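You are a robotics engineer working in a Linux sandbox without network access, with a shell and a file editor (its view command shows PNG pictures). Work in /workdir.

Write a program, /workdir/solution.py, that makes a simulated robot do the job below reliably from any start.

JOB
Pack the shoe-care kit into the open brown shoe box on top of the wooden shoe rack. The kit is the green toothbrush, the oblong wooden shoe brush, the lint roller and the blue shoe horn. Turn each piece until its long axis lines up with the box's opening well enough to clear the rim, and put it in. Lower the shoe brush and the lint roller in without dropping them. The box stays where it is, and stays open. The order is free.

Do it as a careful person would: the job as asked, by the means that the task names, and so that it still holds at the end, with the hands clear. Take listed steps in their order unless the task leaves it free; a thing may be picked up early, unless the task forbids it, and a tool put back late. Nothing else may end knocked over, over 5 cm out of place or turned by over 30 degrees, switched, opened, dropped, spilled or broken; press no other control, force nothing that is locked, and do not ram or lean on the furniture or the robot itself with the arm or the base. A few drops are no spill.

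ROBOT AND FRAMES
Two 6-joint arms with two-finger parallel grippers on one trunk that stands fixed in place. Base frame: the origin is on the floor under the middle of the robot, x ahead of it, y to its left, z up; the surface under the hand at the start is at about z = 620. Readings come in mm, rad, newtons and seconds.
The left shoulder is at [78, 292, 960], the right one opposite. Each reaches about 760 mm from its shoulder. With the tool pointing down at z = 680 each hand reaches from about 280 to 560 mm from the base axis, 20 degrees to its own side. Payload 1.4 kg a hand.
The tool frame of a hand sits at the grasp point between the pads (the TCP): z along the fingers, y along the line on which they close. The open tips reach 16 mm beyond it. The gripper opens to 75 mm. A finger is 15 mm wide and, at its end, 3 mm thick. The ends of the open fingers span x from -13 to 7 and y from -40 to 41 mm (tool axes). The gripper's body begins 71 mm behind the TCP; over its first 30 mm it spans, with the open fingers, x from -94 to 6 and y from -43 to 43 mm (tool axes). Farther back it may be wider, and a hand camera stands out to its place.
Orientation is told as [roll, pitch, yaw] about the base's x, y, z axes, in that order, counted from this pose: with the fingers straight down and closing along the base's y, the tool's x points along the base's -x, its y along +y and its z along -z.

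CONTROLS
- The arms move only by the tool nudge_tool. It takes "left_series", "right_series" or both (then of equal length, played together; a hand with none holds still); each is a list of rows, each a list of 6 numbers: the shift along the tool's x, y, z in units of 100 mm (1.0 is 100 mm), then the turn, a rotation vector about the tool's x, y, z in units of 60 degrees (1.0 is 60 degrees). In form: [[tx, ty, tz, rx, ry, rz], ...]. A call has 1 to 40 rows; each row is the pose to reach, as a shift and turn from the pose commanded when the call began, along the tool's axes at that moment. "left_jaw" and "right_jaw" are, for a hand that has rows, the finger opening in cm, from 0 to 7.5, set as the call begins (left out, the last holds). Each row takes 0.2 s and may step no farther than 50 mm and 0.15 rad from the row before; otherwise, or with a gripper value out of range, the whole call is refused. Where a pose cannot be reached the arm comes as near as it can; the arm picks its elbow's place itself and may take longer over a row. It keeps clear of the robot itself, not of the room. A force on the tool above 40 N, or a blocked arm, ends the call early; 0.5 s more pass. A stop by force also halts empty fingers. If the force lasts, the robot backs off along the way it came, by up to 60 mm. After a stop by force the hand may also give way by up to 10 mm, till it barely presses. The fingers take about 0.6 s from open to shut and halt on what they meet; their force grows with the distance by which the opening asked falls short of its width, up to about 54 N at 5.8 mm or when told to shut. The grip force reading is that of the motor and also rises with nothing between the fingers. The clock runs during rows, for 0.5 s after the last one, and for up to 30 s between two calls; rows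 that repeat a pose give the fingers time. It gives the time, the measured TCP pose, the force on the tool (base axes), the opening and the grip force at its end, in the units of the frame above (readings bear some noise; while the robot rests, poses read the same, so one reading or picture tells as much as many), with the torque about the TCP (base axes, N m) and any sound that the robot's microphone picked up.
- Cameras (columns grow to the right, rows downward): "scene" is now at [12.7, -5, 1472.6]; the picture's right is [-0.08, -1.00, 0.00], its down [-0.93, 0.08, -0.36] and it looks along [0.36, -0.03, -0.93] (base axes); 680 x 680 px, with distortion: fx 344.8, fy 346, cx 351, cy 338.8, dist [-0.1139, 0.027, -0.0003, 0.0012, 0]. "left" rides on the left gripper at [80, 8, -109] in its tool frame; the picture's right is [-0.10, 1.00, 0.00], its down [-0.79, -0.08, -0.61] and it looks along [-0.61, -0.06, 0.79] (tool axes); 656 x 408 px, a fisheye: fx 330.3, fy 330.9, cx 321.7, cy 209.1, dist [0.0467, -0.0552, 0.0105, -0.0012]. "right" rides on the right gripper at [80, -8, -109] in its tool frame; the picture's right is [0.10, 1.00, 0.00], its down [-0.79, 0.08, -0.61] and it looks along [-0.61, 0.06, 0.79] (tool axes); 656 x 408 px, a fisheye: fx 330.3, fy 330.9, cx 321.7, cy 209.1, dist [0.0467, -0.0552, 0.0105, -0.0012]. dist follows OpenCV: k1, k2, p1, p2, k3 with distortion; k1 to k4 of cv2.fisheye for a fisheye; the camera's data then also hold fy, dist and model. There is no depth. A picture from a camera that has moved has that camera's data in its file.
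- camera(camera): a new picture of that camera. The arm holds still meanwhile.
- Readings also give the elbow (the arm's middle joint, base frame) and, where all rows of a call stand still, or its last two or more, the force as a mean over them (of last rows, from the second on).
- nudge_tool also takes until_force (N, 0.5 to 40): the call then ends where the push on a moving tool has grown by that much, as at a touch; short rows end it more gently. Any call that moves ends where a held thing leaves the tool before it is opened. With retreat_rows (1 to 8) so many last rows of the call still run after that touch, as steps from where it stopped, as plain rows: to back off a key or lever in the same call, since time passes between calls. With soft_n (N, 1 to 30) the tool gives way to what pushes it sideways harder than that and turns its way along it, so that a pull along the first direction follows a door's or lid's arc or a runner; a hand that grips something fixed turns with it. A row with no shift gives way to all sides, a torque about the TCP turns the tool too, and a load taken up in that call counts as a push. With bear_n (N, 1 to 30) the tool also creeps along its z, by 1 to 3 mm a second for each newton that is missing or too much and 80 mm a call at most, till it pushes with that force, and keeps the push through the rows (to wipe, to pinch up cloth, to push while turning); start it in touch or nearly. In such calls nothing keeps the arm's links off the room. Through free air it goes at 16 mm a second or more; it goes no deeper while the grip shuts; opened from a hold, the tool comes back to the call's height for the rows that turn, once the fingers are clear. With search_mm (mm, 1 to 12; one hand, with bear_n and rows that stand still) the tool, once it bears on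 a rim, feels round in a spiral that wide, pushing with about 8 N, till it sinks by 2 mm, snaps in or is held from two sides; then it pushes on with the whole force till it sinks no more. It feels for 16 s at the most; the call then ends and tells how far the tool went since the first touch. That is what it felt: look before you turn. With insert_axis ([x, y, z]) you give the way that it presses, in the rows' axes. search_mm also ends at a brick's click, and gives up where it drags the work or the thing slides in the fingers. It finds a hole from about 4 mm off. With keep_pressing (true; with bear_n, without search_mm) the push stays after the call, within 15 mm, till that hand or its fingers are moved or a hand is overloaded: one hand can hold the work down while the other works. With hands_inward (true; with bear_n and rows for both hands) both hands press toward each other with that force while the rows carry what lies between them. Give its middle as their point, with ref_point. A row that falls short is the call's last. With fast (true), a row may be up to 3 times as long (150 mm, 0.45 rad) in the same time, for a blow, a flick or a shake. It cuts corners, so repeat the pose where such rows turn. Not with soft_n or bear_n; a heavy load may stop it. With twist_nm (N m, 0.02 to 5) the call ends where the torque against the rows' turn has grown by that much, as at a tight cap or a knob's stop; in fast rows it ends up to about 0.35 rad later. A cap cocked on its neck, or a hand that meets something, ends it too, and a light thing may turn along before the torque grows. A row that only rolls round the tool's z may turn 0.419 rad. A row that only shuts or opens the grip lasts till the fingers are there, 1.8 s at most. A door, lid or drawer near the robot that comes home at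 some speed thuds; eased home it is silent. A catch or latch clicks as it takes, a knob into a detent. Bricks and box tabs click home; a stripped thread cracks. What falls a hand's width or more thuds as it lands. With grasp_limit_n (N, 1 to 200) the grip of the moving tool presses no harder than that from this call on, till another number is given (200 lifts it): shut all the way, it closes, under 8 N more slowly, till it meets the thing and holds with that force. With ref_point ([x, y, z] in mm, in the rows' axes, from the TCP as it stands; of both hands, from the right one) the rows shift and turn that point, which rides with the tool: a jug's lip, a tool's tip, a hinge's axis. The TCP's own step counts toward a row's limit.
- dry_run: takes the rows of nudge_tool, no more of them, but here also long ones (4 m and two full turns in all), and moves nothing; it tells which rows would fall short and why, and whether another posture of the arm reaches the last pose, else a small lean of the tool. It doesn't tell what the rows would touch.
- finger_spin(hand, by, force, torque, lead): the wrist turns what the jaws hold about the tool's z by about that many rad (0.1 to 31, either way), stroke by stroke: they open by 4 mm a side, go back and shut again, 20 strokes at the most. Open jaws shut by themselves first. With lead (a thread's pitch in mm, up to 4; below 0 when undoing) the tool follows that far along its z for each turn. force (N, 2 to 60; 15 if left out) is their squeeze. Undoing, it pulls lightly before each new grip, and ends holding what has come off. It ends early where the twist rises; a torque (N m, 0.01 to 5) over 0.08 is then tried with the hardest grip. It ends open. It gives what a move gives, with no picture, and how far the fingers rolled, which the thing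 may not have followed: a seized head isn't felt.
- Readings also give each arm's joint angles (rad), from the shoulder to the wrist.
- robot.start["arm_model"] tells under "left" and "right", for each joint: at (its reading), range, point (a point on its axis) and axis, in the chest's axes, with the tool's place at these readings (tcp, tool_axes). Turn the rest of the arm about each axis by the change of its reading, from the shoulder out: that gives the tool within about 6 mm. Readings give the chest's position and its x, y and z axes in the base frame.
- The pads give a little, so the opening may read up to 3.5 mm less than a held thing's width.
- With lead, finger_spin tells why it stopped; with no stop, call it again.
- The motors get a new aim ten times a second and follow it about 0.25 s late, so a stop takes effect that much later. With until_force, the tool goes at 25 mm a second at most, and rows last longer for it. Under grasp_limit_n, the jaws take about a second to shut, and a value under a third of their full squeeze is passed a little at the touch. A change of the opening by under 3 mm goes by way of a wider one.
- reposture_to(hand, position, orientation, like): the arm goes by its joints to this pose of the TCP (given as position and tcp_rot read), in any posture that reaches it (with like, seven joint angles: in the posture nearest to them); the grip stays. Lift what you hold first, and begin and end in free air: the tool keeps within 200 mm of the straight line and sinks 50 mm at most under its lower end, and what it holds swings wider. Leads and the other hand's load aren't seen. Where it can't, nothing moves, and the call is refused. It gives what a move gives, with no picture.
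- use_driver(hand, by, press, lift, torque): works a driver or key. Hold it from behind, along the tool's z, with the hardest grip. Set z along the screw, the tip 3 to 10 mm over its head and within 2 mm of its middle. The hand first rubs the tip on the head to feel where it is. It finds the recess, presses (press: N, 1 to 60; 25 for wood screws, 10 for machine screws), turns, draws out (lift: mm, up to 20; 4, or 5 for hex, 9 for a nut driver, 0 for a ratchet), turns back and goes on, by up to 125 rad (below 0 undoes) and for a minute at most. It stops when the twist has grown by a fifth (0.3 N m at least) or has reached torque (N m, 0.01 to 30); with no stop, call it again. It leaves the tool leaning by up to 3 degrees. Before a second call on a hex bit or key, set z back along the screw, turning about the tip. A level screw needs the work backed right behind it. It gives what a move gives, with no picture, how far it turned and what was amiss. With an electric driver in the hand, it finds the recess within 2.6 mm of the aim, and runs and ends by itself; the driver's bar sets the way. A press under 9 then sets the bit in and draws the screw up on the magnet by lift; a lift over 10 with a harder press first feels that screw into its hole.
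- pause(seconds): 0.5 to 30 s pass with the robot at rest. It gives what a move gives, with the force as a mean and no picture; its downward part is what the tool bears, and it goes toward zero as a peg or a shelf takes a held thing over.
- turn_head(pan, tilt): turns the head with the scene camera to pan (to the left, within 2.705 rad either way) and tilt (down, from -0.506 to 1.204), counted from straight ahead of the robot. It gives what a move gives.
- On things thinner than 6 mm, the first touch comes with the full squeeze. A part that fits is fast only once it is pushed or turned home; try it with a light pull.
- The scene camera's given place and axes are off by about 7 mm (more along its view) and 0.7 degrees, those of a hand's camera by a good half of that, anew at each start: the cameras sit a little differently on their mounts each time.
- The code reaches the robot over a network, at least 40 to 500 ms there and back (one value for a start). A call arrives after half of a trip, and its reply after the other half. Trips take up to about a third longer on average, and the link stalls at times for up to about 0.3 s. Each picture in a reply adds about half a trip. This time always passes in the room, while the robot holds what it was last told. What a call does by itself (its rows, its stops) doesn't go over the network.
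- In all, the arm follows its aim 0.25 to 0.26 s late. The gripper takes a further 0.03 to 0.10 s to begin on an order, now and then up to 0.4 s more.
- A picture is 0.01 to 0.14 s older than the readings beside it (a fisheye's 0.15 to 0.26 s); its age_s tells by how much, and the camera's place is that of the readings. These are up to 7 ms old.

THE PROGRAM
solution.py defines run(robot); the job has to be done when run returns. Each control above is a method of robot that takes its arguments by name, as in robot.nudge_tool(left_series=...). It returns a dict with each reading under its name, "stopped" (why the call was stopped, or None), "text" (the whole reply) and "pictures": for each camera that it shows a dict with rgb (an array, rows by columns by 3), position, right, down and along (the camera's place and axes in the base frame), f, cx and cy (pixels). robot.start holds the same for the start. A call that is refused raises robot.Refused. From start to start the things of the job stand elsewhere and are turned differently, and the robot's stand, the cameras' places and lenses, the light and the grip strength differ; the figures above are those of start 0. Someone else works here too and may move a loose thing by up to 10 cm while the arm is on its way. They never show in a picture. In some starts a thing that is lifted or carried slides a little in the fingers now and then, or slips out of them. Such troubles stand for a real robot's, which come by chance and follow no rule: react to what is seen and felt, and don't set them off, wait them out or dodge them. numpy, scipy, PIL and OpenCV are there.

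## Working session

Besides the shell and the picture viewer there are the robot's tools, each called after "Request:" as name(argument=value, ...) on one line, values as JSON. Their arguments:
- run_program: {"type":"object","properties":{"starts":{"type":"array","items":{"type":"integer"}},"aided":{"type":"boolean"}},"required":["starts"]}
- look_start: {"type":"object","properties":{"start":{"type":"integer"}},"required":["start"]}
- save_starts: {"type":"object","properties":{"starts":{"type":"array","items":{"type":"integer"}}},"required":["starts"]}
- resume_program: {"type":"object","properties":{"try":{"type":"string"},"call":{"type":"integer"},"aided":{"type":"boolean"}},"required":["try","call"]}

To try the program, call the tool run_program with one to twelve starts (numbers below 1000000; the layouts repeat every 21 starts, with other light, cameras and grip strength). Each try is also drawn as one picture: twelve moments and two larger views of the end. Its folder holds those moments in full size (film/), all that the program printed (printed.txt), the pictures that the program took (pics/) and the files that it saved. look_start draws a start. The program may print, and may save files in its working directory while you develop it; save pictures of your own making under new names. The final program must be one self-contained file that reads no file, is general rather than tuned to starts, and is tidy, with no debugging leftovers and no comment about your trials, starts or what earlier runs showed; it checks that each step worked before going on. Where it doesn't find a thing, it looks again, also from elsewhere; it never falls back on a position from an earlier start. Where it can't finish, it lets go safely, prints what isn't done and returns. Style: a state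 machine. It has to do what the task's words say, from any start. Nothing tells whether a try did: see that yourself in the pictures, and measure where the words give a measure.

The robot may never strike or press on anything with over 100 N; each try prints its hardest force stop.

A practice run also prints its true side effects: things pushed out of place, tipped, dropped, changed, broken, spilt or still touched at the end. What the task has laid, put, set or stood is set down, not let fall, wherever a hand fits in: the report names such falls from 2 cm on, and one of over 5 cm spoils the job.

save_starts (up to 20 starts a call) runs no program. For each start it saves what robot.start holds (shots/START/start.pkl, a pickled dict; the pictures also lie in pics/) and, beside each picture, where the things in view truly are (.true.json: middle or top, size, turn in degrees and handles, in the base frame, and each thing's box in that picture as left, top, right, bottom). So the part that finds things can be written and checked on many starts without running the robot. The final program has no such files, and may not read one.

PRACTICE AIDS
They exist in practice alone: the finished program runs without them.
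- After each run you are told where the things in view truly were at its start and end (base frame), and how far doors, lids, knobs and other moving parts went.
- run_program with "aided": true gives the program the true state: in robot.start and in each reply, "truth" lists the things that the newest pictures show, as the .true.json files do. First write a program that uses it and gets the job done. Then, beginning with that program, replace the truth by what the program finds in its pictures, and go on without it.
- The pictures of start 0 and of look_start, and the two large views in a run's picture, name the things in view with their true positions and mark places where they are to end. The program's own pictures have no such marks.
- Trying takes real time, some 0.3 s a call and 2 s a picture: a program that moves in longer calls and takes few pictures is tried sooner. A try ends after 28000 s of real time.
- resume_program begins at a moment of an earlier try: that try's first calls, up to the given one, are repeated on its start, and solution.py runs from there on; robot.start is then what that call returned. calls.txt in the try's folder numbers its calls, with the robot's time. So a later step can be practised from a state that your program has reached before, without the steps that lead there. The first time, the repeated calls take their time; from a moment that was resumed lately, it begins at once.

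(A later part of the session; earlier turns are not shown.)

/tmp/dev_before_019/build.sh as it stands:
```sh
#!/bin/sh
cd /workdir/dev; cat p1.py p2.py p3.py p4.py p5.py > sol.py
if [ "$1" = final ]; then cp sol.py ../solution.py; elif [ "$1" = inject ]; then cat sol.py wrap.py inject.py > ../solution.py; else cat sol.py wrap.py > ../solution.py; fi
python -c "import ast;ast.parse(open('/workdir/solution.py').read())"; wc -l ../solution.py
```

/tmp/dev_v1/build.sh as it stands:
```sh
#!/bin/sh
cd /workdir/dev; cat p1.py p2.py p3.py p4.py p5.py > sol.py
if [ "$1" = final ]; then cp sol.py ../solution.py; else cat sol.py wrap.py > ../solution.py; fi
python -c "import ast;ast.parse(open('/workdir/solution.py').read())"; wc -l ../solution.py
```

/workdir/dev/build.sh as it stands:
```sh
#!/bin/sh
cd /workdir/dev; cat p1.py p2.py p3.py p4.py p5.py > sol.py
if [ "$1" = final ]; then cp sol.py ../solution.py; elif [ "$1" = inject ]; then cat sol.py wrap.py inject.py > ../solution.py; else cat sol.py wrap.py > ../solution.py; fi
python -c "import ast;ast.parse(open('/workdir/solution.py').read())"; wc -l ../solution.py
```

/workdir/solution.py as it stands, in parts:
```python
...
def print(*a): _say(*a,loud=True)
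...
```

```bash
cd /workdir/dev && ./build.sh final && cd .. && awk 'length>110{print FILENAME": "FNR": "length}' solution.py; python -m pyflakes solution.py 2>&1 | head; python - <<'E'
import ast,re,collections
s=open('/workdir/solution.py').read(); t=ast.parse(s)
names=set()
for n in ast.walk(t):
    if isinstance(n,(ast.FunctionDef,ast.ClassDef)): names.add(n.name)
    if isinstance(n,ast.Name) and isinstance(n.ctx,ast.Store): names.add(n.id)
    if isinstance(n,ast.Attribute) and isinstance(n.ctx,ast.Store): names.add(n.attr)
    if isinstance(n,ast.arg): names.add(n.arg)
w=collections.Counter(re.findall(r'\w+',s))
print([n for n in names if w[n]<2])
print(re.findall(r'.*(?:open\(|pickle|truth|trial |start \d|debug|TODO|time\.).*',s))
E
grep -n "print(" solution.py; sed -n 260,550p solution.py
```

```text
1718 ../solution.py
python3.13: No module named pyflakes
['survey', 'back_off', 'pull', 'descend', 'release', 'approach', 'put_back', 'confirm', 'inspect', 'lift']
[]
1409:        print("Not packed: " + ", ".join(left_out) + "." if left_out else "The kit is packed.")
1492:        print(f"The {self.piece.name} has slipped out of the fingers.")
1515:            print("The shoe rack and the box aren't to be seen.")
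1549:            print("There is no safe way to pack: " + ", ".join(piece.name for piece in waiting) + ".")
1569:            print(f"The {piece.name} isn't to be found.")
    def set_cues(self, wood, shaded=False):
        """Rate each pixel from 0 to 1 for each colour, judged against the tone of the rack's wood.

        Shaded by the hand, the shoe brush's block may be as dark as its bristles.
        """
        light, warm, green = np.moveaxis(self.tones - np.float32(wood), 2, 0)
        plain = ramp(warm, -0.16, -0.28) * ramp(warm, -0.75, -0.6) * ramp(green, 0.14, 0.07)
        brown = ramp(warm, -0.3, -0.17)
        dusky = ramp(light, -1.3, -0.9) * (1 - 0.8 * ramp(light, -0.15, -0.03))
        self.cues = {
            "blue": ramp(warm, -0.55, -0.8),
            "green": ramp(green, 0.08, 0.18) * ramp(warm, 0.05, -0.1),
            "white": plain * ramp(light, -0.4, 0.1),
            "pale": ramp(warm, -0.1, -0.25) * ramp(warm, -0.75, -0.6) * ramp(light, -0.8, -0.4),
            "grey": plain * ramp(light, -1.2, -0.8) * ramp(light, 0.6, 0.4),
            "black": ramp(light, -0.4, -0.9),
            "steel": ramp(light, 0.2, -0.2),
            "wood": brown * ramp(light, -1.1, -0.7),
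            "block": brown if shaded else brown * dusky,
            "card": brown * (0.6 + 0.4 * ramp(green, 0.0, 0.05)),
            "brown": brown,
        }


def hull_samples(eye, corners, spacing):
    """Evenly spread points round a convex part's silhouette, with its directions there."""
    spots = (corners[:, :2] - eye[:2]) / np.maximum(eye[2] - corners[:, 2:], 2)
    order = cv2.convexHull(spots.astype(np.float32), returnPoints=False).ravel()
    ring = corners[np.r_[order, order[0]]]
    sides = np.diff(ring, axis=0)
    way = np.r_[0, np.cumsum(np.linalg.norm(sides, axis=1))]
    marks = np.arange(spacing / 2, way[-1], spacing)
    side = np.searchsorted(way, marks) - 1
    directions = unit(sides[side])
    return ring[side] + directions * (marks - way[side])[:, None], directions, spots[order]


@dataclass
class Outline:
    """The visible samples of a thing's outline: place, pixel, outward normal and colour inside."""
    points: np.ndarray
    pixels: np.ndarray
    normals: np.ndarray
    cues: np.ndarray
    shown: float                            # share of the whole outline that is visible


def outline(view, shape, pose):
    eye = view.pose[:3, 3]
    parts = [(cue, carry(pose, corners)) for cue, corners in shape.parts]
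    parts.sort(key=lambda part: np.linalg.norm(part[1].mean(axis=0) - eye))
    hulls = [hull_samples(eye, corners, shape.spacing) for _, corners in parts]
    points, directions = (np.vstack([hull[i] for hull in hulls]) for i in (0, 1))
    owner = np.repeat(np.arange(len(parts)), [len(hull[0]) for hull in hulls])
    cues = np.array([cue for cue, _ in parts] + [""])

    def flat(at):
        return (at[:, :2] - eye[:2]) / np.maximum(eye[2] - at[:, 2:], 2)

    def nearest_part(spots):
        found = np.full(len(spots), len(parts))
        for number in reversed(range(len(parts))):
            ring = hulls[number][2]
            sides, rays = np.roll(ring, -1, axis=0) - ring, spots[:, None] - ring
            found[(sides[:, 0] * rays[..., 1] >= sides[:, 1] * rays[..., 0]).all(axis=1)] = number
        return found

    spots = flat(points)
    outward = unit(flat(points + 0.1 * directions) - spots) @ [[0, -1], [1, 0]]
    outward *= 0.7 / np.maximum(eye[2] - points[:, 2:], 2)
    edge = (nearest_part(spots - outward) == owner) & (cues[nearest_part(spots + outward)] != cues[owner])
    keep = edge & view.shows(points)
    points, directions = points[keep], directions[keep]
    pixels = view.pixels(points)
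    normals = unit(view.pixels(points + 0.1 * directions) - pixels) @ [[0, 1], [-1, 0]]
    return Outline(points, pixels, normals, cues[owner[keep]], keep.sum() / max(edge.sum(), 1))


def edge_profiles(view, line, reach):
    """How much each spot along each sample's normal looks like that outline, from 0 to 1."""
    steps = np.arange(-np.ceil(reach) - 1.5, np.ceil(reach) + 1.6, 0.5)
    across = line.pixels[:, None] + steps[:, None] * line.normals[:, None]
    along = line.normals[:, None] @ [[0, -1], [1, 0]]
    tones = sum(sample(view.contrast, across + k * along) for k in (-3, -1.5, 0, 1.5, 3)) / 5
    jump = np.linalg.norm(tones[:, 6:] - tones[:, :-6], axis=-1)
    jump = (jump / np.where(line.cues == "block", 0.07, 0.125)[:, None]) ** 1.5
    inside = np.zeros_like(jump)
    for cue in set(line.cues):
        mine = line.cues == cue
        inside[mine] = sample(view.cues[cue], across[mine, :-6] - 0.5 * line.normals[mine, None])
    clear = sample(view.free, across[:, 3:-3])
    return steps[3:-3], jump / (jump + 1) * (0.1 + 0.9 * inside) * clear


def fringe(view, pose):
    """How clearly the shoe brush's bristles show as a dark band, which a shadow lacks, from 0 to 1."""
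    line = outline(view, BRUSH, pose)
    bristles, block = line.cues == "black", line.cues == "block"
    if bristles.sum() < 6 or not block.any():
        return 0.35
    steps = np.arange(-3, 6.1, 0.5)
    light = sample(view.tones, line.pixels[:, None] + steps[:, None] * line.normals[:, None])[..., 0]
    beside = np.minimum(light[bristles][:, steps > 2].max(axis=1), np.median(light[block, 0]))
    depths = beside - light[bristles][:, steps < 1.5].min(axis=1)
    return ramp(np.sort(depths)[-8:].mean(), 0.15, 0.5)


def support(view, shape, pose, strict=False):
    """How well the picture bears out the thing at this pose, from 0 to 1, and how much of it shows.

    Judged strictly, its first colour has to be borne out by itself as well. Bristles that lie
    under their block hardly show, and count for little.
    """
    line = outline(view, shape, pose)
    if len(line.points) == 0:
        return 0.0, 0.0
    best = edge_profiles(view, line, 1)[1].max(axis=1)
    weights = np.where((line.cues == "black") & (pose[2, 2] > 0.7), 0.3, 1.0)
    score = best @ weights / (weights.sum() + 3)
    if strict:
        main = best[line.cues == shape.parts[0][0]]
        score = min(score, 1.3 * main.sum() / (len(main) + 2))
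    return score, line.shown


def pixel_rates(view, line, pivot):
    """How far each sample moves along its normal for each unit of a twist about the pivot."""
    rates = np.stack([((view.pixels(line.points + step) - line.pixels) * line.normals).sum(axis=1) / 0.01
                      for step in 0.01 * np.eye(3)], axis=1)
    return np.hstack([rates, np.cross(line.points - pivot, rates)])


def best_offset(steps, profiles, rates):
    """The parameters, drawn ever closer from their prior, that lay the outlines best on edges."""
    draws = np.random.default_rng(0)
    rows = np.arange(len(profiles))[:, None]
    centre, spread = np.zeros(rates.shape[1]), 1.2 * np.eye(rates.shape[1])
    for blur in (0.08, 0.05, 0.03, 0.02, 0.01):
        soft = cv2.GaussianBlur(profiles, (0, 1), max(1.0, blur * len(steps) / 2))
        trials = centre + draws.standard_normal((1500, len(centre))) @ spread.T
        columns = np.clip(2 * (rates @ trials.T - steps[0]), 0, len(steps) - 1).round().astype(int)
        merit = soft[rows, columns].mean(axis=0) - 0.003 * (trials ** 2).sum(axis=1)
        best = trials[np.argsort(-merit)[:30]]
        centre = best[:10].mean(axis=0)
        spread = np.linalg.cholesky(1.3 * np.cov(best.T) + 1e-4 * np.eye(len(centre)))
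    return centre


def fit(view, bodies, sway=np.zeros((6, 0)), pivot=np.zeros(3), wide=False):
    """Fit outlines to a picture, moving each (shape, pose, play) and, by its sway, the camera.

    The view's pose is updated. Returns the fitted poses, and the camera's parameters (in units of
    its sway) with their covariance. A wide fit first searches the whole range of the play.
    """
    camera = view.pose
    ends = np.cumsum([sway.shape[1]] + [twists.shape[1] for _, _, twists in bodies])
    spans = [slice(a, b) for a, b in zip(ends, ends[1:])]
    state, certainty = np.zeros(ends[-1]), np.eye(ends[-1])

    def current_poses():
        view.pose = twisted(camera, sway @ state[:ends[0]], pivot)
        return [twisted(pose, twists @ state[span]) for (_, pose, twists), span in zip(bodies, spans)]

    distance = np.linalg.norm(bodies[0][1][:3, 3] - camera[:3, 3])
    zoom = min(view.picture["f"] / distance, 1.6)
    for millimetres in ([None] if wide else []) + [9, 6, 4, 2.5, 2, 2]:
        lines, blocks = [], []
        for (shape, _, twists), span, pose in zip(bodies, spans, current_poses()):
            lines.append(outline(view, shape, pose))
            block = np.zeros((len(lines[-1].points), len(state)))
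            block[:, :ends[0]] = -pixel_rates(view, lines[-1], pivot) @ sway
            block[:, span] = pixel_rates(view, lines[-1], pose[:3, 3]) @ twists
            blocks.append(block)
        rates = np.vstack(blocks)
        if len(rates) < 8:
            break
        if millimetres is None:
            reach = np.clip(2.5 * np.linalg.norm(rates, axis=1).mean(), 6, 70)
        else:
            reach = max(2.0, millimetres * zoom)
        found = [edge_profiles(view, line, reach) for line in lines if len(line.points)]
        steps, profiles = found[0][0], np.vstack([profile for _, profile in found])
        if millimetres is None:
            state = best_offset(steps, profiles, rates)
            continue
        picks = (profiles * np.exp(-0.25 * (steps / reach) ** 2)).argmax(axis=1)
        gaps, strength = steps[picks], profiles[np.arange(len(picks)), picks]
        change = np.zeros(len(state))
        for _ in range(4):
            weights = strength ** 2 / (1 + ((gaps - rates @ change) / (0.35 * reach)) ** 2) / 3
            certainty = rates.T @ (weights[:, None] * rates) + np.eye(len(state))
            change = np.linalg.solve(certainty, rates.T @ (weights * gaps) - state)
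        state = state + change
    return current_poses(), state[:ends[0]], np.linalg.inv(certainty)[:ends[0], :ends[0]]


def edge_field(image):
    """The strength and direction of the edges in an image, as a vector at twice their angle."""
    dx, dy = (cv2.Sobel(image, -1, k, 1 - k).reshape(image.shape[:2] + (-1,)) for k in (1, 0))
    return np.dstack([(dx * dx - dy * dy).sum(axis=2), 2 * (dx * dy).sum(axis=2)])


def likely_poses(view, shape, lie, surface, region, count, headings=None):
    """Poses of the thing in this lie, its middle in the region (frame and half size), best first.

    The picture is laid flat at the height of each colour of the thing and matched with its plan.
    """
    frame, half = region
    lie = shape.lying(lie, surface)
    cell = 6.0 if shape in (RACK, BOX) else 3.0
    margin = int(np.linalg.norm(shape.points[:, :2], axis=1).max() / cell) + 6
    xs, ys = (cell * np.arange(-int(h / cell) - margin, int(h / cell) + margin + 1) for h in half)
    ground = carry(frame, np.stack(np.meshgrid(xs, ys, [0.0], indexing="ij"), axis=-1)[:, :, 0])
    layers = []
    for cue in dict.fromkeys(cue for cue, _ in shape.parts):
        parts = [carry(lie, corners) for colour, corners in shape.parts if colour == cue]
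        ground[..., 2] = np.vstack(parts)[:, 2].mean()
        pixels, shown = view.pixels(ground), view.shows(ground)
        colour = sample(view.cues[cue], pixels) * shown
        if not layers:
            edges = cv2.GaussianBlur(edge_field(sample(view.contrast, pixels)), (0, 0), 0.8)
            edges *= shown[..., None] / (np.linalg.norm(edges, axis=2, keepdims=True) + 0.06)
        layers.append((parts, colour))

    headings = np.arange(0, 360, 7.5) * DEG if headings is None else headings
    merits = []
    for angle in headings:
        merit, turn = 0, pose_of(turn=angle * UP)
        for number, (parts, colour) in enumerate(layers):
            body = np.zeros((2 * margin + 1,) * 2, np.uint8)
            for corners in parts:
                cells = (carry(turn, corners)[:, 1::-1] / cell + margin) * 8
                cv2.fillConvexPoly(body, cv2.convexHull(cells.round().astype(np.int32)), 1, shift=3)
            halo = cv2.dilate(body, np.ones((9, 9))) - cv2.dilate(body, np.ones((3, 3)))
            plan = np.float32(body / body.sum() - 0.7 * halo / halo.sum())
            merit += cv2.filter2D(colour, -1, plan) * (0.5 if number else 1.0)
            if number == 0:
                border = edge_field(cv2.GaussianBlur(np.float32(body), (0, 0), 0.8))
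                border /= np.linalg.norm(border, axis=2).sum()
                merit += 1.5 * sum(cv2.filter2D(edges[..., k], -1, border[..., k]) for k in (0, 1))
        merits.append(merit[margin:-margin, margin:-margin])
    merits = np.array(merits)

    poses = []
    for _ in range(count):
        k, i, j = np.unravel_index(merits.argmax(), merits.shape)
        poses.append(frame @ pose_of([xs[i + margin], ys[j + margin], -frame[2, 3]], headings[k] * UP) @ lie)
        alike = np.cos(headings - headings[k]) > np.cos(20 * DEG)
        merits[alike, max(i - 5, 0):i + 6, max(j - 5, 0):j + 6] = -np.inf
    return poses


@dataclass
class Sighting:
    pose: np.ndarray = None
    score: float = 0.0
    shown: float = 0.0

    @property
    def rank(self):
        """The score, with a bonus for sightings that don't rely on parts being hidden."""
        return self.score + 0.25 * self.shown


def sighting(view, shape, guess, twists, expected=False):
    """The thing as it shows near a guess. Where it is expected, the fit is wide and judged leniently."""
    (pose,), _, _ = fit(view, [(shape, guess, twists)], wide=expected)
    score, shown = support(view, shape, pose, strict=not expected)
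    return Sighting(pose, score * (0.4 + 0.6 * ramp(shown, 0.05, 0.3)), shown)


def best_of(sightings):
    return max(sightings, key=lambda seen: seen.rank, default=Sighting())


def masked_view(picture, mount, opening):
    """A hand camera's picture, placed as if the tool stood at the origin, with the hand masked out."""
    rail = slab([60, 70], -60, -100) - [53, 0, 0]
    hand = fingers(opening).placed(FINGERS_DOWN) + [carry(FINGERS_DOWN, rail)]
    return View(picture, FINGERS_DOWN @ mount).without(hand, 5)


def fitted_mount(picture, mount, opening):
    """The camera's true place on the hand, from where the fingers show, and the support for it."""
    view = View(picture, FINGERS_DOWN @ mount)
    view.free[int(picture["cy"] + 0.25 * picture["f"]):] = 0
    shape = fingers(opening)
    middles = view.pixels(carry(FINGERS_DOWN, np.array([[0, s * (opening / 2 + 4), -40] for s in (-1, 1)])))
    view.set_cues(sample(view.tones, middles).mean(axis=0) + [0.5, 0, 0])
    fit(view, [(shape, FINGERS_DOWN, np.zeros((6, 0)))], play([5, 3.5, 6], [0, 0, 0]), wide=True)
    return FINGERS_DOWN @ view.pose, support(view, shape, FINGERS_DOWN)[0]
```

Request:
run_program(starts=[3150,3151,3152,3153,3154,3155,3156,3157,3158,3159,3160,3161])

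```text
start 3150: the program ran to its end; ended at 302 s after 206 calls; force stops 0; side effects: none; picture: runs/026_start3150/film.png
truly, at the start (base frame, mm): shoe brush middle [343.0, 274.0, 641.0], turned -89.0 degrees; shoe box middle [421.0, -67.0, 678.0], turned 178.0 degrees; lint roller middle [461.0, 230.0, 646.0], turned 60.0 degrees; shoe horn middle [487.0, -281.0, 628.0], turned -176.0 degrees; toothbrush middle [325.0, -344.0, 628.0], turned 107.0 degrees
truly, at the end (base frame, mm): shoe brush middle [403.0, -90.0, 652.0], turned 2.0 degrees; shoe box middle [420.0, -68.0, 678.0], turned 178.0 degrees; lint roller middle [416.0, -37.0, 656.0], turned 1.0 degrees; shoe horn middle [391.0, -36.0, 632.0], turned -92.0 degrees; toothbrush middle [389.0, -110.0, 632.0], turned -170.0 degrees; bunch of keys middle [342.0, 690.0, 803.0], turned -60.0 degrees
truly, parts that move: right low cupboard door turns from 0 (shut) to 108 (open) degrees: 0 at the start, 0 to 0 on the way, 0 at the end
The kit is packed.

start 3151: the program ran to its end; ended at 344 s after 217 calls; force stops 0; side effects: none; picture: runs/026_start3151/film.png
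truly, at the start (base frame, mm): shoe brush middle [336.0, 303.0, 641.0], turned -99.0 degrees; shoe box middle [396.0, 19.0, 678.0], turned -169.0 degrees; lint roller middle [495.0, 317.0, 646.0], turned -99.0 degrees; shoe horn middle [404.0, -264.0, 628.0], turned -180.0 degrees; toothbrush middle [310.0, -254.0, 628.0], turned 54.0 degrees
truly, at the end (base frame, mm): shoe brush middle [415.0, 74.0, 648.0], turned 179.0 degrees; shoe box middle [396.0, 15.0, 678.0], turned -169.0 degrees; lint roller middle [397.0, -14.0, 650.0], turned -165.0 degrees; shoe horn middle [356.0, 50.0, 636.0], turned 87.0 degrees; toothbrush middle [415.0, -35.0, 632.0], turned 22.0 degrees; bunch of keys middle [342.0, 740.0, 803.0], turned -60.0 degrees
The kit is packed.

start 3152: the program ran to its end; ended at 285 s after 224 calls; force stops 0; side effects: none; picture: runs/026_start3152/film.png
truly, at the start (base frame, mm): shoe brush middle [341.0, 338.0, 641.0], turned -7.0 degrees; shoe box middle [430.0, 20.0, 678.0], turned -90.0 degrees; lint roller middle [463.0, 305.0, 646.0], turned -90.0 degrees; shoe horn middle [310.0, -281.0, 628.0], turned 18.0 degrees; toothbrush middle [517.0, -310.0, 628.0], turned 37.0 degrees; bunch of keys middle [342.0, 740.0, 803.0], turned -60.0 degrees; right low cupboard door middle [181.0, 762.0, 640.0], turned to 0.0 degrees (shut 0.0, open 108.0)
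truly, at the end (base frame, mm): shoe brush middle [400.0, -5.0, 650.0], turned -69.0 degrees; shoe box middle [428.0, 19.0, 678.0], turned -90.0 degrees; lint roller middle [485.0, 38.0, 654.0], turned 85.0 degrees; shoe horn middle [479.0, -10.0, 636.0], turned -167.0 degrees; toothbrush middle [399.0, 71.0, 632.0], turned 109.0 degrees; bunch of keys middle [342.0, 740.0, 803.0], turned -60.0 degrees
truly, parts that move: right low cupboard door turns from 0 (shut) to 108 (open) degrees: 0 at the start, 0 to 0 on the way, 0 at the end
The kit is packed.

start 3153: the program ran to its end; ended at 288 s after 204 calls; force stops 0; side effects: none; picture: runs/026_start3153/film.png
truly, at the start (base frame, mm): shoe brush middle [344.0, 275.0, 641.0], turned 71.0 degrees; shoe box middle [430.0, 20.0, 678.0], turned -90.0 degrees; lint roller middle [555.0, 308.0, 646.0], turned -97.0 degrees; shoe horn middle [395.0, -233.0, 628.0], turned 180.0 degrees; toothbrush middle [506.0, -278.0, 628.0], turned -51.0 degrees
truly, at the end (base frame, mm): shoe brush middle [400.0, 22.0, 655.0], turned -82.0 degrees; shoe box middle [428.0, 21.0, 678.0], turned -90.0 degrees; lint roller middle [462.0, 39.0, 650.0], turned 90.0 degrees; shoe horn middle [415.0, 26.0, 632.0], turned -155.0 degrees; toothbrush middle [488.0, 59.0, 632.0], turned 82.0 degrees; bunch of keys middle [342.0, 740.0, 803.0], turned -60.0 degrees
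The kit is packed.

start 3154: the program ran to its end; ended at 310 s after 221 calls; force stops 0; side effects: none; picture: runs/026_start3154/film.png
truly, at the start (base frame, mm): shoe brush middle [336.0, 311.0, 641.0], turned -61.0 degrees; shoe box middle [415.0, 28.0, 678.0], turned 166.0 degrees; lint roller middle [516.0, 322.0, 646.0], turned -129.0 degrees; shoe horn middle [339.0, -212.0, 628.0], turned -6.0 degrees; toothbrush middle [483.0, -222.0, 628.0], turned 14.0 degrees
truly, at the end (base frame, mm): shoe brush middle [475.0, 70.0, 648.0], turned -30.0 degrees; shoe box middle [418.0, 32.0, 678.0], turned 166.0 degrees; lint roller middle [418.0, -1.0, 650.0], turned 169.0 degrees; shoe horn middle [415.0, 76.0, 635.0], turned 58.0 degrees; toothbrush middle [381.0, 58.0, 632.0], turned 137.0 degrees; bunch of keys middle [342.0, 740.0, 803.0], turned -60.0 degrees
The kit is packed.

start 3155: the program ran to its end; ended at 287 s after 200 calls; force stops 0; side effects: none; picture: runs/026_start3155/film.png
truly, at the start (base frame, mm): shoe brush middle [351.0, 296.0, 641.0], turned 94.0 degrees; shoe box middle [432.0, -14.0, 678.0], turned -1.0 degrees; lint roller middle [463.0, 305.0, 646.0], turned -90.0 degrees; shoe horn middle [346.0, -254.0, 628.0], turned 16.0 degrees; toothbrush middle [489.0, -294.0, 628.0], turned -78.0 degrees
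truly, at the end (base frame, mm): shoe brush middle [396.0, -7.0, 648.0], turned 177.0 degrees; shoe box middle [431.0, -14.0, 678.0], turned -1.0 degrees; lint roller middle [459.0, -66.0, 650.0], turned -9.0 degrees; shoe horn middle [442.0, 16.0, 636.0], turned -93.0 degrees; toothbrush middle [395.0, -58.0, 632.0], turned -167.0 degrees; bunch of keys middle [342.0, 740.0, 803.0], turned -60.0 degrees
The kit is packed.

start 3156: the program ran to its end; ended at 338 s after 221 calls; force stops 0; side effects: none; picture: runs/026_start3156/film.png
truly, at the start (base frame, mm): shoe brush middle [370.0, 328.0, 641.0], turned -82.0 degrees; shoe box middle [430.0, 20.0, 678.0], turned -90.0 degrees; lint roller middle [463.0, 305.0, 646.0], turned -90.0 degrees; shoe horn middle [324.0, -257.0, 628.0], turned -5.0 degrees; toothbrush middle [509.0, -284.0, 628.0], turned -131.0 degrees
truly, at the end (base frame, mm): shoe brush middle [481.0, 38.0, 648.0], turned -78.0 degrees; shoe box middle [431.0, 21.0, 678.0], turned -90.0 degrees; lint roller middle [399.0, 15.0, 650.0], turned -98.0 degrees; shoe horn middle [464.0, -10.0, 636.0], turned -168.0 degrees; toothbrush middle [401.0, 64.0, 632.0], turned -67.0 degrees; bunch of keys middle [342.0, 740.0, 803.0], turned -60.0 degrees
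The kit is packed.

start 3157: the program ran to its end; ended at 270 s after 208 calls; force stops 0; side effects: none; picture: runs/026_start3157/film.png
truly, at the start (base frame, mm): shoe brush middle [378.0, 318.0, 641.0], turned 119.0 degrees; shoe box middle [419.0, 48.0, 678.0], turned 169.0 degrees; lint roller middle [532.0, 311.0, 646.0], turned 116.0 degrees; shoe horn middle [395.0, -233.0, 628.0], turned 180.0 degrees; toothbrush middle [311.0, -222.0, 628.0], turned 71.0 degrees
truly, at the end (base frame, mm): shoe brush middle [387.0, 53.0, 648.0], turned 155.0 degrees; shoe box middle [418.0, 44.0, 678.0], turned 169.0 degrees; lint roller middle [423.0, -25.0, 656.0], turned 169.0 degrees; shoe horn middle [392.0, 81.0, 636.0], turned 63.0 degrees; toothbrush middle [377.0, 17.0, 632.0], turned 152.0 degrees; bunch of keys middle [342.0, 740.0, 803.0], turned -60.0 degrees
The kit is packed.

start 3158: the program ran to its end; ended at 305 s after 203 calls; force stops 0; side effects: none; picture: runs/026_start3158/film.png
truly, at the start (base frame, mm): shoe brush middle [335.0, 242.0, 641.0], turned 11.0 degrees; shoe box middle [411.0, 54.0, 678.0], turned 174.0 degrees; lint roller middle [546.0, 303.0, 646.0], turned -90.0 degrees; shoe horn middle [484.0, -256.0, 628.0], turned 173.0 degrees; toothbrush middle [329.0, -306.0, 628.0], turned 34.0 degrees
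truly, at the end (base frame, mm): shoe brush middle [399.0, 16.0, 651.0], turned -11.0 degrees; shoe box middle [410.0, 50.0, 678.0], turned 174.0 degrees; lint roller middle [405.0, 100.0, 650.0], turned 164.0 degrees; shoe horn middle [429.0, 38.0, 632.0], turned 57.0 degrees; toothbrush middle [443.0, 115.0, 632.0], turned -17.0 degrees; bunch of keys middle [342.0, 740.0, 803.0], turned -60.0 degrees
The kit is packed.

start 3159: the program ran to its end; ended at 258 s after 204 calls; force stops 0; side effects: none; picture: runs/026_start3159/film.png
truly, at the start (base frame, mm): shoe brush middle [340.0, 278.0, 641.0], turned 27.0 degrees; shoe box middle [421.0, 23.0, 678.0], turned -174.0 degrees; lint roller middle [463.0, 305.0, 646.0], turned -90.0 degrees; shoe horn middle [311.0, -278.0, 628.0], turned -2.0 degrees; toothbrush middle [446.0, -297.0, 628.0], turned 79.0 degrees
truly, at the end (base frame, mm): shoe brush middle [392.0, -12.0, 651.0], turned 4.0 degrees; shoe box middle [421.0, 19.0, 678.0], turned -174.0 degrees; lint roller middle [445.0, 53.0, 657.0], turned 3.0 degrees; shoe horn middle [383.0, 61.0, 632.0], turned 84.0 degrees; toothbrush middle [429.0, 4.0, 632.0], turned -20.0 degrees; bunch of keys middle [342.0, 740.0, 803.0], turned -60.0 degrees
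The kit is packed.

start 3160: the program ran to its end; ended at 350 s after 226 calls; force stops 0; side effects: none; picture: runs/026_start3160/film.png
truly, at the start (base frame, mm): shoe brush middle [407.0, 234.0, 641.0], turned 54.0 degrees; shoe box middle [480.0, -30.0, 678.0], turned -90.0 degrees; lint roller middle [513.0, 255.0, 646.0], turned -90.0 degrees; shoe horn middle [531.0, -326.0, 628.0], turned 172.0 degrees; toothbrush middle [470.0, -330.0, 628.0], turned -90.0 degrees
truly, at the end (base frame, mm): shoe brush middle [537.0, -43.0, 652.0], turned -92.0 degrees; shoe box middle [484.0, -29.0, 678.0], turned -90.0 degrees; lint roller middle [465.0, -12.0, 654.0], turned 93.0 degrees; shoe horn middle [473.0, -61.0, 635.0], turned -152.0 degrees; toothbrush middle [530.0, -55.0, 632.0], turned 111.0 degrees; bunch of keys middle [392.0, 690.0, 803.0], turned -60.0 degrees; right low cupboard door middle [231.0, 712.0, 640.0], turned to 0.0 degrees (shut 0.0, open 108.0)
truly, parts that move: right low cupboard door turns from 0 (shut) to 108 (open) degrees: 0 at the start, 0 to 0 on the way, 0 at the end
The kit is packed.

start 3161: the program ran to its end; ended at 276 s after 203 calls; force stops 0; side effects: none; picture: runs/026_start3161/film.png
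truly, at the start (base frame, mm): shoe brush middle [401.0, 323.0, 641.0], turned 105.0 degrees; shoe box middle [467.0, 33.0, 678.0], turned 173.0 degrees; lint roller middle [513.0, 305.0, 646.0], turned -90.0 degrees; shoe horn middle [353.0, -247.0, 628.0], turned -4.0 degrees; toothbrush middle [516.0, -177.0, 628.0], turned 180.0 degrees; bunch of keys middle [392.0, 740.0, 803.0], turned -60.0 degrees
truly, at the end (base frame, mm): shoe brush middle [426.0, -18.0, 648.0], turned 156.0 degrees; shoe box middle [466.0, 27.0, 678.0], turned 173.0 degrees; lint roller middle [478.0, 70.0, 650.0], turned -5.0 degrees; shoe horn middle [463.0, 3.0, 635.0], turned -121.0 degrees; toothbrush middle [485.0, 95.0, 632.0], turned 176.0 degrees; bunch of keys middle [392.0, 740.0, 803.0], turned -60.0 degrees
The kit is packed.
```

Request:
run_program(starts=[3162,3163,3164,3165,3166,3167,3168,3169,3170,45678,271828,808017])

```text
start 3162: the program ran to its end; ended at 290 s after 220 calls; force stops 0; side effects: none; picture: runs/027_start3162/film.png
truly, at the start (base frame, mm): shoe brush middle [399.0, 308.0, 641.0], turned -97.0 degrees; shoe box middle [454.0, 12.0, 678.0], turned 0.0 degrees; lint roller middle [547.0, 304.0, 646.0], turned -49.0 degrees; shoe horn middle [544.0, -263.0, 628.0], turned 170.0 degrees; toothbrush middle [349.0, -254.0, 628.0], turned 103.0 degrees
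truly, at the end (base frame, mm): shoe brush middle [409.0, -26.0, 649.0], turned 175.0 degrees; shoe box middle [455.0, 11.0, 678.0], turned 0.0 degrees; lint roller middle [481.0, 33.0, 650.0], turned -5.0 degrees; shoe horn middle [447.0, 0.0, 633.0], turned 63.0 degrees; toothbrush middle [432.0, 67.0, 632.0], turned 174.0 degrees; bunch of keys middle [392.0, 740.0, 803.0], turned -60.0 degrees
The kit is packed.

start 3163: the program ran to its end; ended at 292 s after 202 calls; force stops 0; side effects: none; picture: runs/027_start3163/film.png
truly, at the start (base frame, mm): shoe brush middle [366.0, 377.0, 641.0], turned 76.0 degrees; shoe box middle [426.0, 55.0, 678.0], turned 3.0 degrees; lint roller middle [496.0, 339.0, 646.0], turned -99.0 degrees; shoe horn middle [335.0, -205.0, 628.0], turned 25.0 degrees; toothbrush middle [498.0, -150.0, 628.0], turned 42.0 degrees
truly, at the end (base frame, mm): shoe brush middle [447.0, 70.0, 650.0], turned 2.0 degrees; shoe box middle [428.0, 51.0, 678.0], turned 3.0 degrees; lint roller middle [428.0, -14.0, 650.0], turned -179.0 degrees; shoe horn middle [389.0, 27.0, 637.0], turned 74.0 degrees; toothbrush middle [463.0, 103.0, 632.0], turned 14.0 degrees; bunch of keys middle [342.0, 790.0, 803.0], turned -60.0 degrees
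The kit is packed.

start 3164: the program ran to its end; ended at 291 s after 219 calls; force stops 0; side effects: none; picture: runs/027_start3164/film.png
truly, at the start (base frame, mm): shoe brush middle [351.0, 198.0, 641.0], turned -112.0 degrees; shoe box middle [435.0, -14.0, 678.0], turned -6.0 degrees; lint roller middle [501.0, 236.0, 646.0], turned -80.0 degrees; shoe horn middle [359.0, -273.0, 628.0], turned -17.0 degrees; toothbrush middle [516.0, -229.0, 628.0], turned 60.0 degrees
truly, at the end (base frame, mm): shoe brush middle [392.0, 11.0, 648.0], turned 177.0 degrees; shoe box middle [433.0, -9.0, 678.0], turned -6.0 degrees; lint roller middle [447.0, -70.0, 650.0], turned -8.0 degrees; shoe horn middle [399.0, -27.0, 635.0], turned 103.0 degrees; toothbrush middle [446.0, 37.0, 632.0], turned -7.0 degrees; bunch of keys middle [342.0, 740.0, 803.0], turned -60.0 degrees
The kit is packed.

start 3165: the program ran to its end; ended at 261 s after 209 calls; force stops 0; side effects: none; picture: runs/027_start3165/film.png
truly, at the start (base frame, mm): shoe brush middle [313.0, 308.0, 641.0], turned 94.0 degrees; shoe box middle [416.0, 13.0, 678.0], turned -5.0 degrees; lint roller middle [463.0, 305.0, 646.0], turned -90.0 degrees; shoe horn middle [346.0, -277.0, 628.0], turned 169.0 degrees; toothbrush middle [515.0, -222.0, 628.0], turned 97.0 degrees
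truly, at the end (base frame, mm): shoe brush middle [374.0, 42.0, 656.0], turned -21.0 degrees; shoe box middle [415.0, 9.0, 678.0], turned -5.0 degrees; lint roller middle [396.0, -28.0, 650.0], turned -180.0 degrees; shoe horn middle [400.0, 47.0, 632.0], turned 69.0 degrees; toothbrush middle [400.0, 1.0, 632.0], turned 153.0 degrees; bunch of keys middle [342.0, 740.0, 803.0], turned -60.0 degrees
The kit is packed.

start 3166: the program ran to its end; ended at 284 s after 198 calls; force stops 0; side effects: none; picture: runs/027_start3166/film.png
truly, at the start (base frame, mm): shoe brush middle [410.0, 308.0, 641.0], turned -90.0 degrees; shoe box middle [430.0, 69.0, 678.0], turned -90.0 degrees; lint roller middle [524.0, 359.0, 646.0], turned -115.0 degrees; shoe horn middle [389.0, -196.0, 628.0], turned 159.0 degrees; toothbrush middle [523.0, -238.0, 628.0], turned -118.0 degrees
truly, at the end (base frame, mm): shoe brush middle [475.0, 70.0, 653.0], turned 83.0 degrees; shoe box middle [430.0, 70.0, 678.0], turned -90.0 degrees; lint roller middle [407.0, 75.0, 650.0], turned 89.0 degrees; shoe horn middle [468.0, 89.0, 632.0], turned 175.0 degrees; toothbrush middle [380.0, 101.0, 632.0], turned -81.0 degrees
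The kit is packed.

start 3167: the program ran to its end; ended at 280 s after 200 calls; force stops 0; side effects: none; picture: runs/027_start3167/film.png
truly, at the start (base frame, mm): shoe brush middle [349.0, 266.0, 641.0], turned 134.0 degrees; shoe box middle [411.0, -48.0, 678.0], turned -25.0 degrees; lint roller middle [463.0, 255.0, 646.0], turned -90.0 degrees; shoe horn middle [372.0, -317.0, 628.0], turned 170.0 degrees; toothbrush middle [481.0, -329.0, 628.0], turned 70.0 degrees
truly, at the end (base frame, mm): shoe brush middle [380.0, -89.0, 648.0], turned 144.0 degrees; shoe box middle [414.0, -44.0, 678.0], turned -25.0 degrees; lint roller middle [440.0, -22.0, 650.0], turned 141.0 degrees; shoe horn middle [429.0, -92.0, 635.0], turned -130.0 degrees; toothbrush middle [438.0, 13.0, 632.0], turned 139.0 degrees; bunch of keys middle [342.0, 690.0, 803.0], turned -60.0 degrees
truly, parts that move: right low cupboard door turns from 0 (shut) to 108 (open) degrees: 0 at the start, 0 to 0 on the way, 0 at the end
The kit is packed.

start 3168: the program ran to its end; ended at 342 s after 220 calls; force stops 0; side effects: none; picture: runs/027_start3168/film.png
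truly, at the start (base frame, mm): shoe brush middle [410.0, 258.0, 641.0], turned -90.0 degrees; shoe box middle [430.0, 19.0, 678.0], turned -90.0 degrees; lint roller middle [463.0, 305.0, 646.0], turned -90.0 degrees; shoe horn middle [495.0, -253.0, 628.0], turned 0.0 degrees; toothbrush middle [384.0, -246.0, 628.0], turned -81.0 degrees
truly, at the end (base frame, mm): shoe brush middle [494.0, 59.0, 652.0], turned 90.0 degrees; shoe box middle [431.0, 20.0, 678.0], turned -90.0 degrees; lint roller middle [369.0, 9.0, 650.0], turned -90.0 degrees; shoe horn middle [407.0, 27.0, 632.0], turned 18.0 degrees; toothbrush middle [474.0, 1.0, 632.0], turned 101.0 degrees; bunch of keys middle [342.0, 740.0, 803.0], turned -60.0 degrees
The kit is packed.

start 3169: the program ran to its end; ended at 320 s after 240 calls; force stops 0; side effects: none; picture: runs/027_start3169/film.png
truly, at the start (base frame, mm): shoe brush middle [332.0, 296.0, 641.0], turned 123.0 degrees; shoe box middle [404.0, 42.0, 678.0], turned -171.0 degrees; lint roller middle [463.0, 305.0, 646.0], turned -90.0 degrees; shoe horn middle [330.0, -279.0, 628.0], turned -161.0 degrees; toothbrush middle [451.0, -280.0, 628.0], turned -88.0 degrees
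truly, at the end (base frame, mm): shoe brush middle [387.0, 11.0, 653.0], turned 173.0 degrees; shoe box middle [404.0, 45.0, 678.0], turned -171.0 degrees; lint roller middle [425.0, 56.0, 650.0], turned 0.0 degrees; shoe horn middle [434.0, 85.0, 635.0], turned -84.0 degrees; toothbrush middle [428.0, 2.0, 632.0], turned 6.0 degrees; bunch of keys middle [342.0, 740.0, 803.0], turned -60.0 degrees
The kit is packed.

start 3170: the program ran to its end; ended at 291 s after 198 calls; force stops 0; side effects: none; picture: runs/027_start3170/film.png
truly, at the start (base frame, mm): shoe brush middle [376.0, 314.0, 641.0], turned 123.0 degrees; shoe box middle [430.0, 20.0, 678.0], turned -90.0 degrees; lint roller middle [504.0, 318.0, 646.0], turned 91.0 degrees; shoe horn middle [395.0, -233.0, 628.0], turned 180.0 degrees; toothbrush middle [491.0, -279.0, 628.0], turned -60.0 degrees
truly, at the end (base frame, mm): shoe brush middle [459.0, 56.0, 660.0], turned 90.0 degrees; shoe box middle [428.0, 19.0, 678.0], turned -90.0 degrees; lint roller middle [371.0, 2.0, 648.0], turned 95.0 degrees; shoe horn middle [409.0, 37.0, 633.0], turned -156.0 degrees; toothbrush middle [474.0, 45.0, 632.0], turned 88.0 degrees; bunch of keys middle [342.0, 740.0, 803.0], turned -60.0 degrees
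The kit is packed.

start 45678: the program ran to its end; ended at 257 s after 203 calls; force stops 0; side effects: none; picture: runs/027_start45678/film.png
truly, at the start (base frame, mm): shoe brush middle [344.0, 275.0, 641.0], turned 71.0 degrees; shoe box middle [430.0, 20.0, 678.0], turned -90.0 degrees; lint roller middle [555.0, 308.0, 646.0], turned -97.0 degrees; shoe horn middle [395.0, -233.0, 628.0], turned 180.0 degrees; toothbrush middle [506.0, -278.0, 628.0], turned -51.0 degrees
truly, at the end (base frame, mm): shoe brush middle [432.0, 33.0, 648.0], turned -75.0 degrees; shoe box middle [429.0, 21.0, 678.0], turned -90.0 degrees; lint roller middle [479.0, 53.0, 650.0], turned 98.0 degrees; shoe horn middle [411.0, 7.0, 636.0], turned -166.0 degrees; toothbrush middle [499.0, 55.0, 632.0], turned 80.0 degrees; bunch of keys middle [342.0, 740.0, 803.0], turned -60.0 degrees
The kit is packed.

start 271828: the program ran to its end; ended at 286 s after 223 calls; force stops 0; side effects: none; picture: runs/027_start271828/film.png
truly, at the start (base frame, mm): shoe brush middle [336.0, 311.0, 641.0], turned -61.0 degrees; shoe box middle [415.0, 28.0, 678.0], turned 166.0 degrees; lint roller middle [516.0, 322.0, 646.0], turned -129.0 degrees; shoe horn middle [339.0, -212.0, 628.0], turned -6.0 degrees; toothbrush middle [483.0, -222.0, 628.0], turned 14.0 degrees
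truly, at the end (base frame, mm): shoe brush middle [397.0, 6.0, 652.0], turned -14.0 degrees; shoe box middle [413.0, 24.0, 678.0], turned 166.0 degrees; lint roller middle [413.0, 61.0, 655.0], turned 152.0 degrees; shoe horn middle [399.0, 67.0, 632.0], turned 62.0 degrees; toothbrush middle [441.0, -22.0, 632.0], turned -16.0 degrees
The kit is packed.

start 808017: the program ran to its end; ended at 346 s after 223 calls; force stops 0; side effects: none; picture: runs/027_start808017/film.png
truly, at the start (base frame, mm): shoe brush middle [343.0, 274.0, 641.0], turned -89.0 degrees; shoe box middle [421.0, -67.0, 678.0], turned 178.0 degrees; lint roller middle [461.0, 230.0, 646.0], turned 60.0 degrees; shoe horn middle [487.0, -281.0, 628.0], turned -176.0 degrees; toothbrush middle [325.0, -344.0, 628.0], turned 107.0 degrees
truly, at the end (base frame, mm): shoe brush middle [375.0, -119.0, 649.0], turned -4.0 degrees; shoe box middle [421.0, -67.0, 678.0], turned 178.0 degrees; lint roller middle [423.0, -58.0, 650.0], turned -7.0 degrees; shoe horn middle [432.0, -106.0, 632.0], turned 78.0 degrees; toothbrush middle [392.0, -20.0, 632.0], turned 170.0 degrees; bunch of keys middle [342.0, 690.0, 803.0], turned -60.0 degrees; right low cupboard door middle [181.0, 712.0, 640.0], turned to 0.0 degrees (shut 0.0, open 108.0)
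truly, parts that move: right low cupboard door turns from 0 (shut) to 108 (open) degrees: 0 at the start, 0 to 0 on the way, 0 at the end
The kit is packed.
```

```bash
cd /workdir && ls runs/027_start808017 && cmp solution.py runs/027_start808017/solution.py && cmp solution.py runs/026_start3150/solution.py && echo same; cat runs/02[67]_*/printed.txt | sort | uniq -c
python - <<'E'
import numpy as np
# brush, box, roller, horn, toothbrush: x, y, z, turn at the end; then the box's start x, y
D={3150:[(403,-90,652,2),(420,-68,178),(416,-37,656,1),(391,-36,632,-92),(389,-110,632,-170),(421,-67)],
3151:[(415,74,648,179),(396,15,-169),(397,-14,650,-165),(356,50,636,87),(415,-35,632,22),(396,19)],
3152:[(400,-5,650,-69),(428,19,-90),(485,38,654,85),(479,-10,636,-167),(399,71,632,109),(430,20)],
3153:[(400,22,655,-82),(428,21,-90),(462,39,650,90),(415,26,632,-155),(488,59,632,82),(430,20)],
3154:[(475,70,648,-30),(418,32,166),(418,-1,650,169),(415,76,635,58),(381,58,632,137),(415,28)],
3155:[(396,-7,648,177),(431,-14,-1),(459,-66,650,-9),(442,16,636,-93),(395,-58,632,-167),(432,-14)],
3156:[(481,38,648,-78),(431,21,-90),(399,15,650,-98),(464,-10,636,-168),(401,64,632,-67),(430,20)],
3157:[(387,53,648,155),(418,44,169),(423,-25,656,169),(392,81,636,63),(377,17,632,152),(419,48)],
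3158:[(399,16,651,-11),(410,50,174),(405,100,650,164),(429,38,632,57),(443,115,632,-17),(411,54)],
3159:[(392,-12,651,4),(421,19,-174),(445,53,657,3),(383,61,632,84),(429,4,632,-20),(421,23)],
3160:[(537,-43,652,-92),(484,-29,-90),(465,-12,654,93),(473,-61,635,-152),(530,-55,632,111),(480,-30)],
3161:[(426,-18,648,156),(466,27,173),(478,70,650,-5),(463,3,635,-121),(485,95,632,176),(467,33)],
3162:[(409,-26,649,175),(455,11,0),(481,33,650,-5),(447,0,633,63),(432,67,632,174),(454,12)],
3163:[(447,70,650,2),(428,51,3),(428,-14,650,-179),(389,27,637,74),(463,103,632,14),(426,55)],
3164:[(392,11,648,177),(433,-9,-6),(447,-70,650,-8),(399,-27,635,103),(446,37,632,-7),(435,-14)],
3165:[(374,42,656,-21),(415,9,-5),(396,-28,650,-180),(400,47,632,69),(400,1,632,153),(416,13)],
3166:[(475,70,653,83),(430,70,-90),(407,75,650,89),(468,89,632,175),(380,101,632,-81),(430,69)],
3167:[(380,-89,648,144),(414,-44,-25),(440,-22,650,141),(429,-92,635,-130),(438,13,632,139),(411,-48)],
3168:[(494,59,652,90),(431,20,-90),(369,9,650,-90),(407,27,632,18),(474,1,632,101),(430,19)],
3169:[(387,11,653,173),(404,45,-171),(425,56,650,0),(434,85,635,-84),(428,2,632,6),(404,42)],
3170:[(459,56,660,90),(428,19,-90),(371,2,648,95),(409,37,633,-156),(474,45,632,88),(430,20)],
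45678:[(432,33,648,-75),(429,21,-90),(479,53,650,98),(411,7,636,-166),(499,55,632,80),(430,20)],
271828:[(397,6,652,-14),(413,24,166),(413,61,655,152),(399,67,632,62),(441,-22,632,-16),(415,28)],
808017:[(375,-119,649,-4),(421,-67,178),(423,-58,650,-7),(432,-106,632,78),(392,-20,632,170),(421,-67)]}
W=[];Z=[];B=[]
for s,(br,box,ro,ho,tb,b0) in D.items():
    a=np.radians(box[2]); R=np.array([[np.cos(a),np.sin(a)],[-np.sin(a),np.cos(a)]])
    for p,h,o in((br,82,0),(ro,109,0),(ho,95,90),(tb,95,0)):
        d=np.array([np.cos(np.radians(p[3]+o)),np.sin(np.radians(p[3]+o))])
        W.append(min((np.array([152,92])-np.abs(R@(np.array(p[:2])+e*h*d-box[:2]))).min() for e in(-1,1))); Z.append(p[2])
    B.append(np.hypot(box[0]-b0[0],box[1]-b0[1]))
print('least gap of an axis end to the inner wall',round(min(W),1),'highest middle',max(Z),'rim 736; box shift max',round(max(B),1))
E
```

```text
calls.txt
film
film.png
pics
printed.txt
solution.py
same
     24 The kit is packed.
least gap of an axis end to the inner wall 4.0 highest middle 660 rim 736; box shift max 6.1
```

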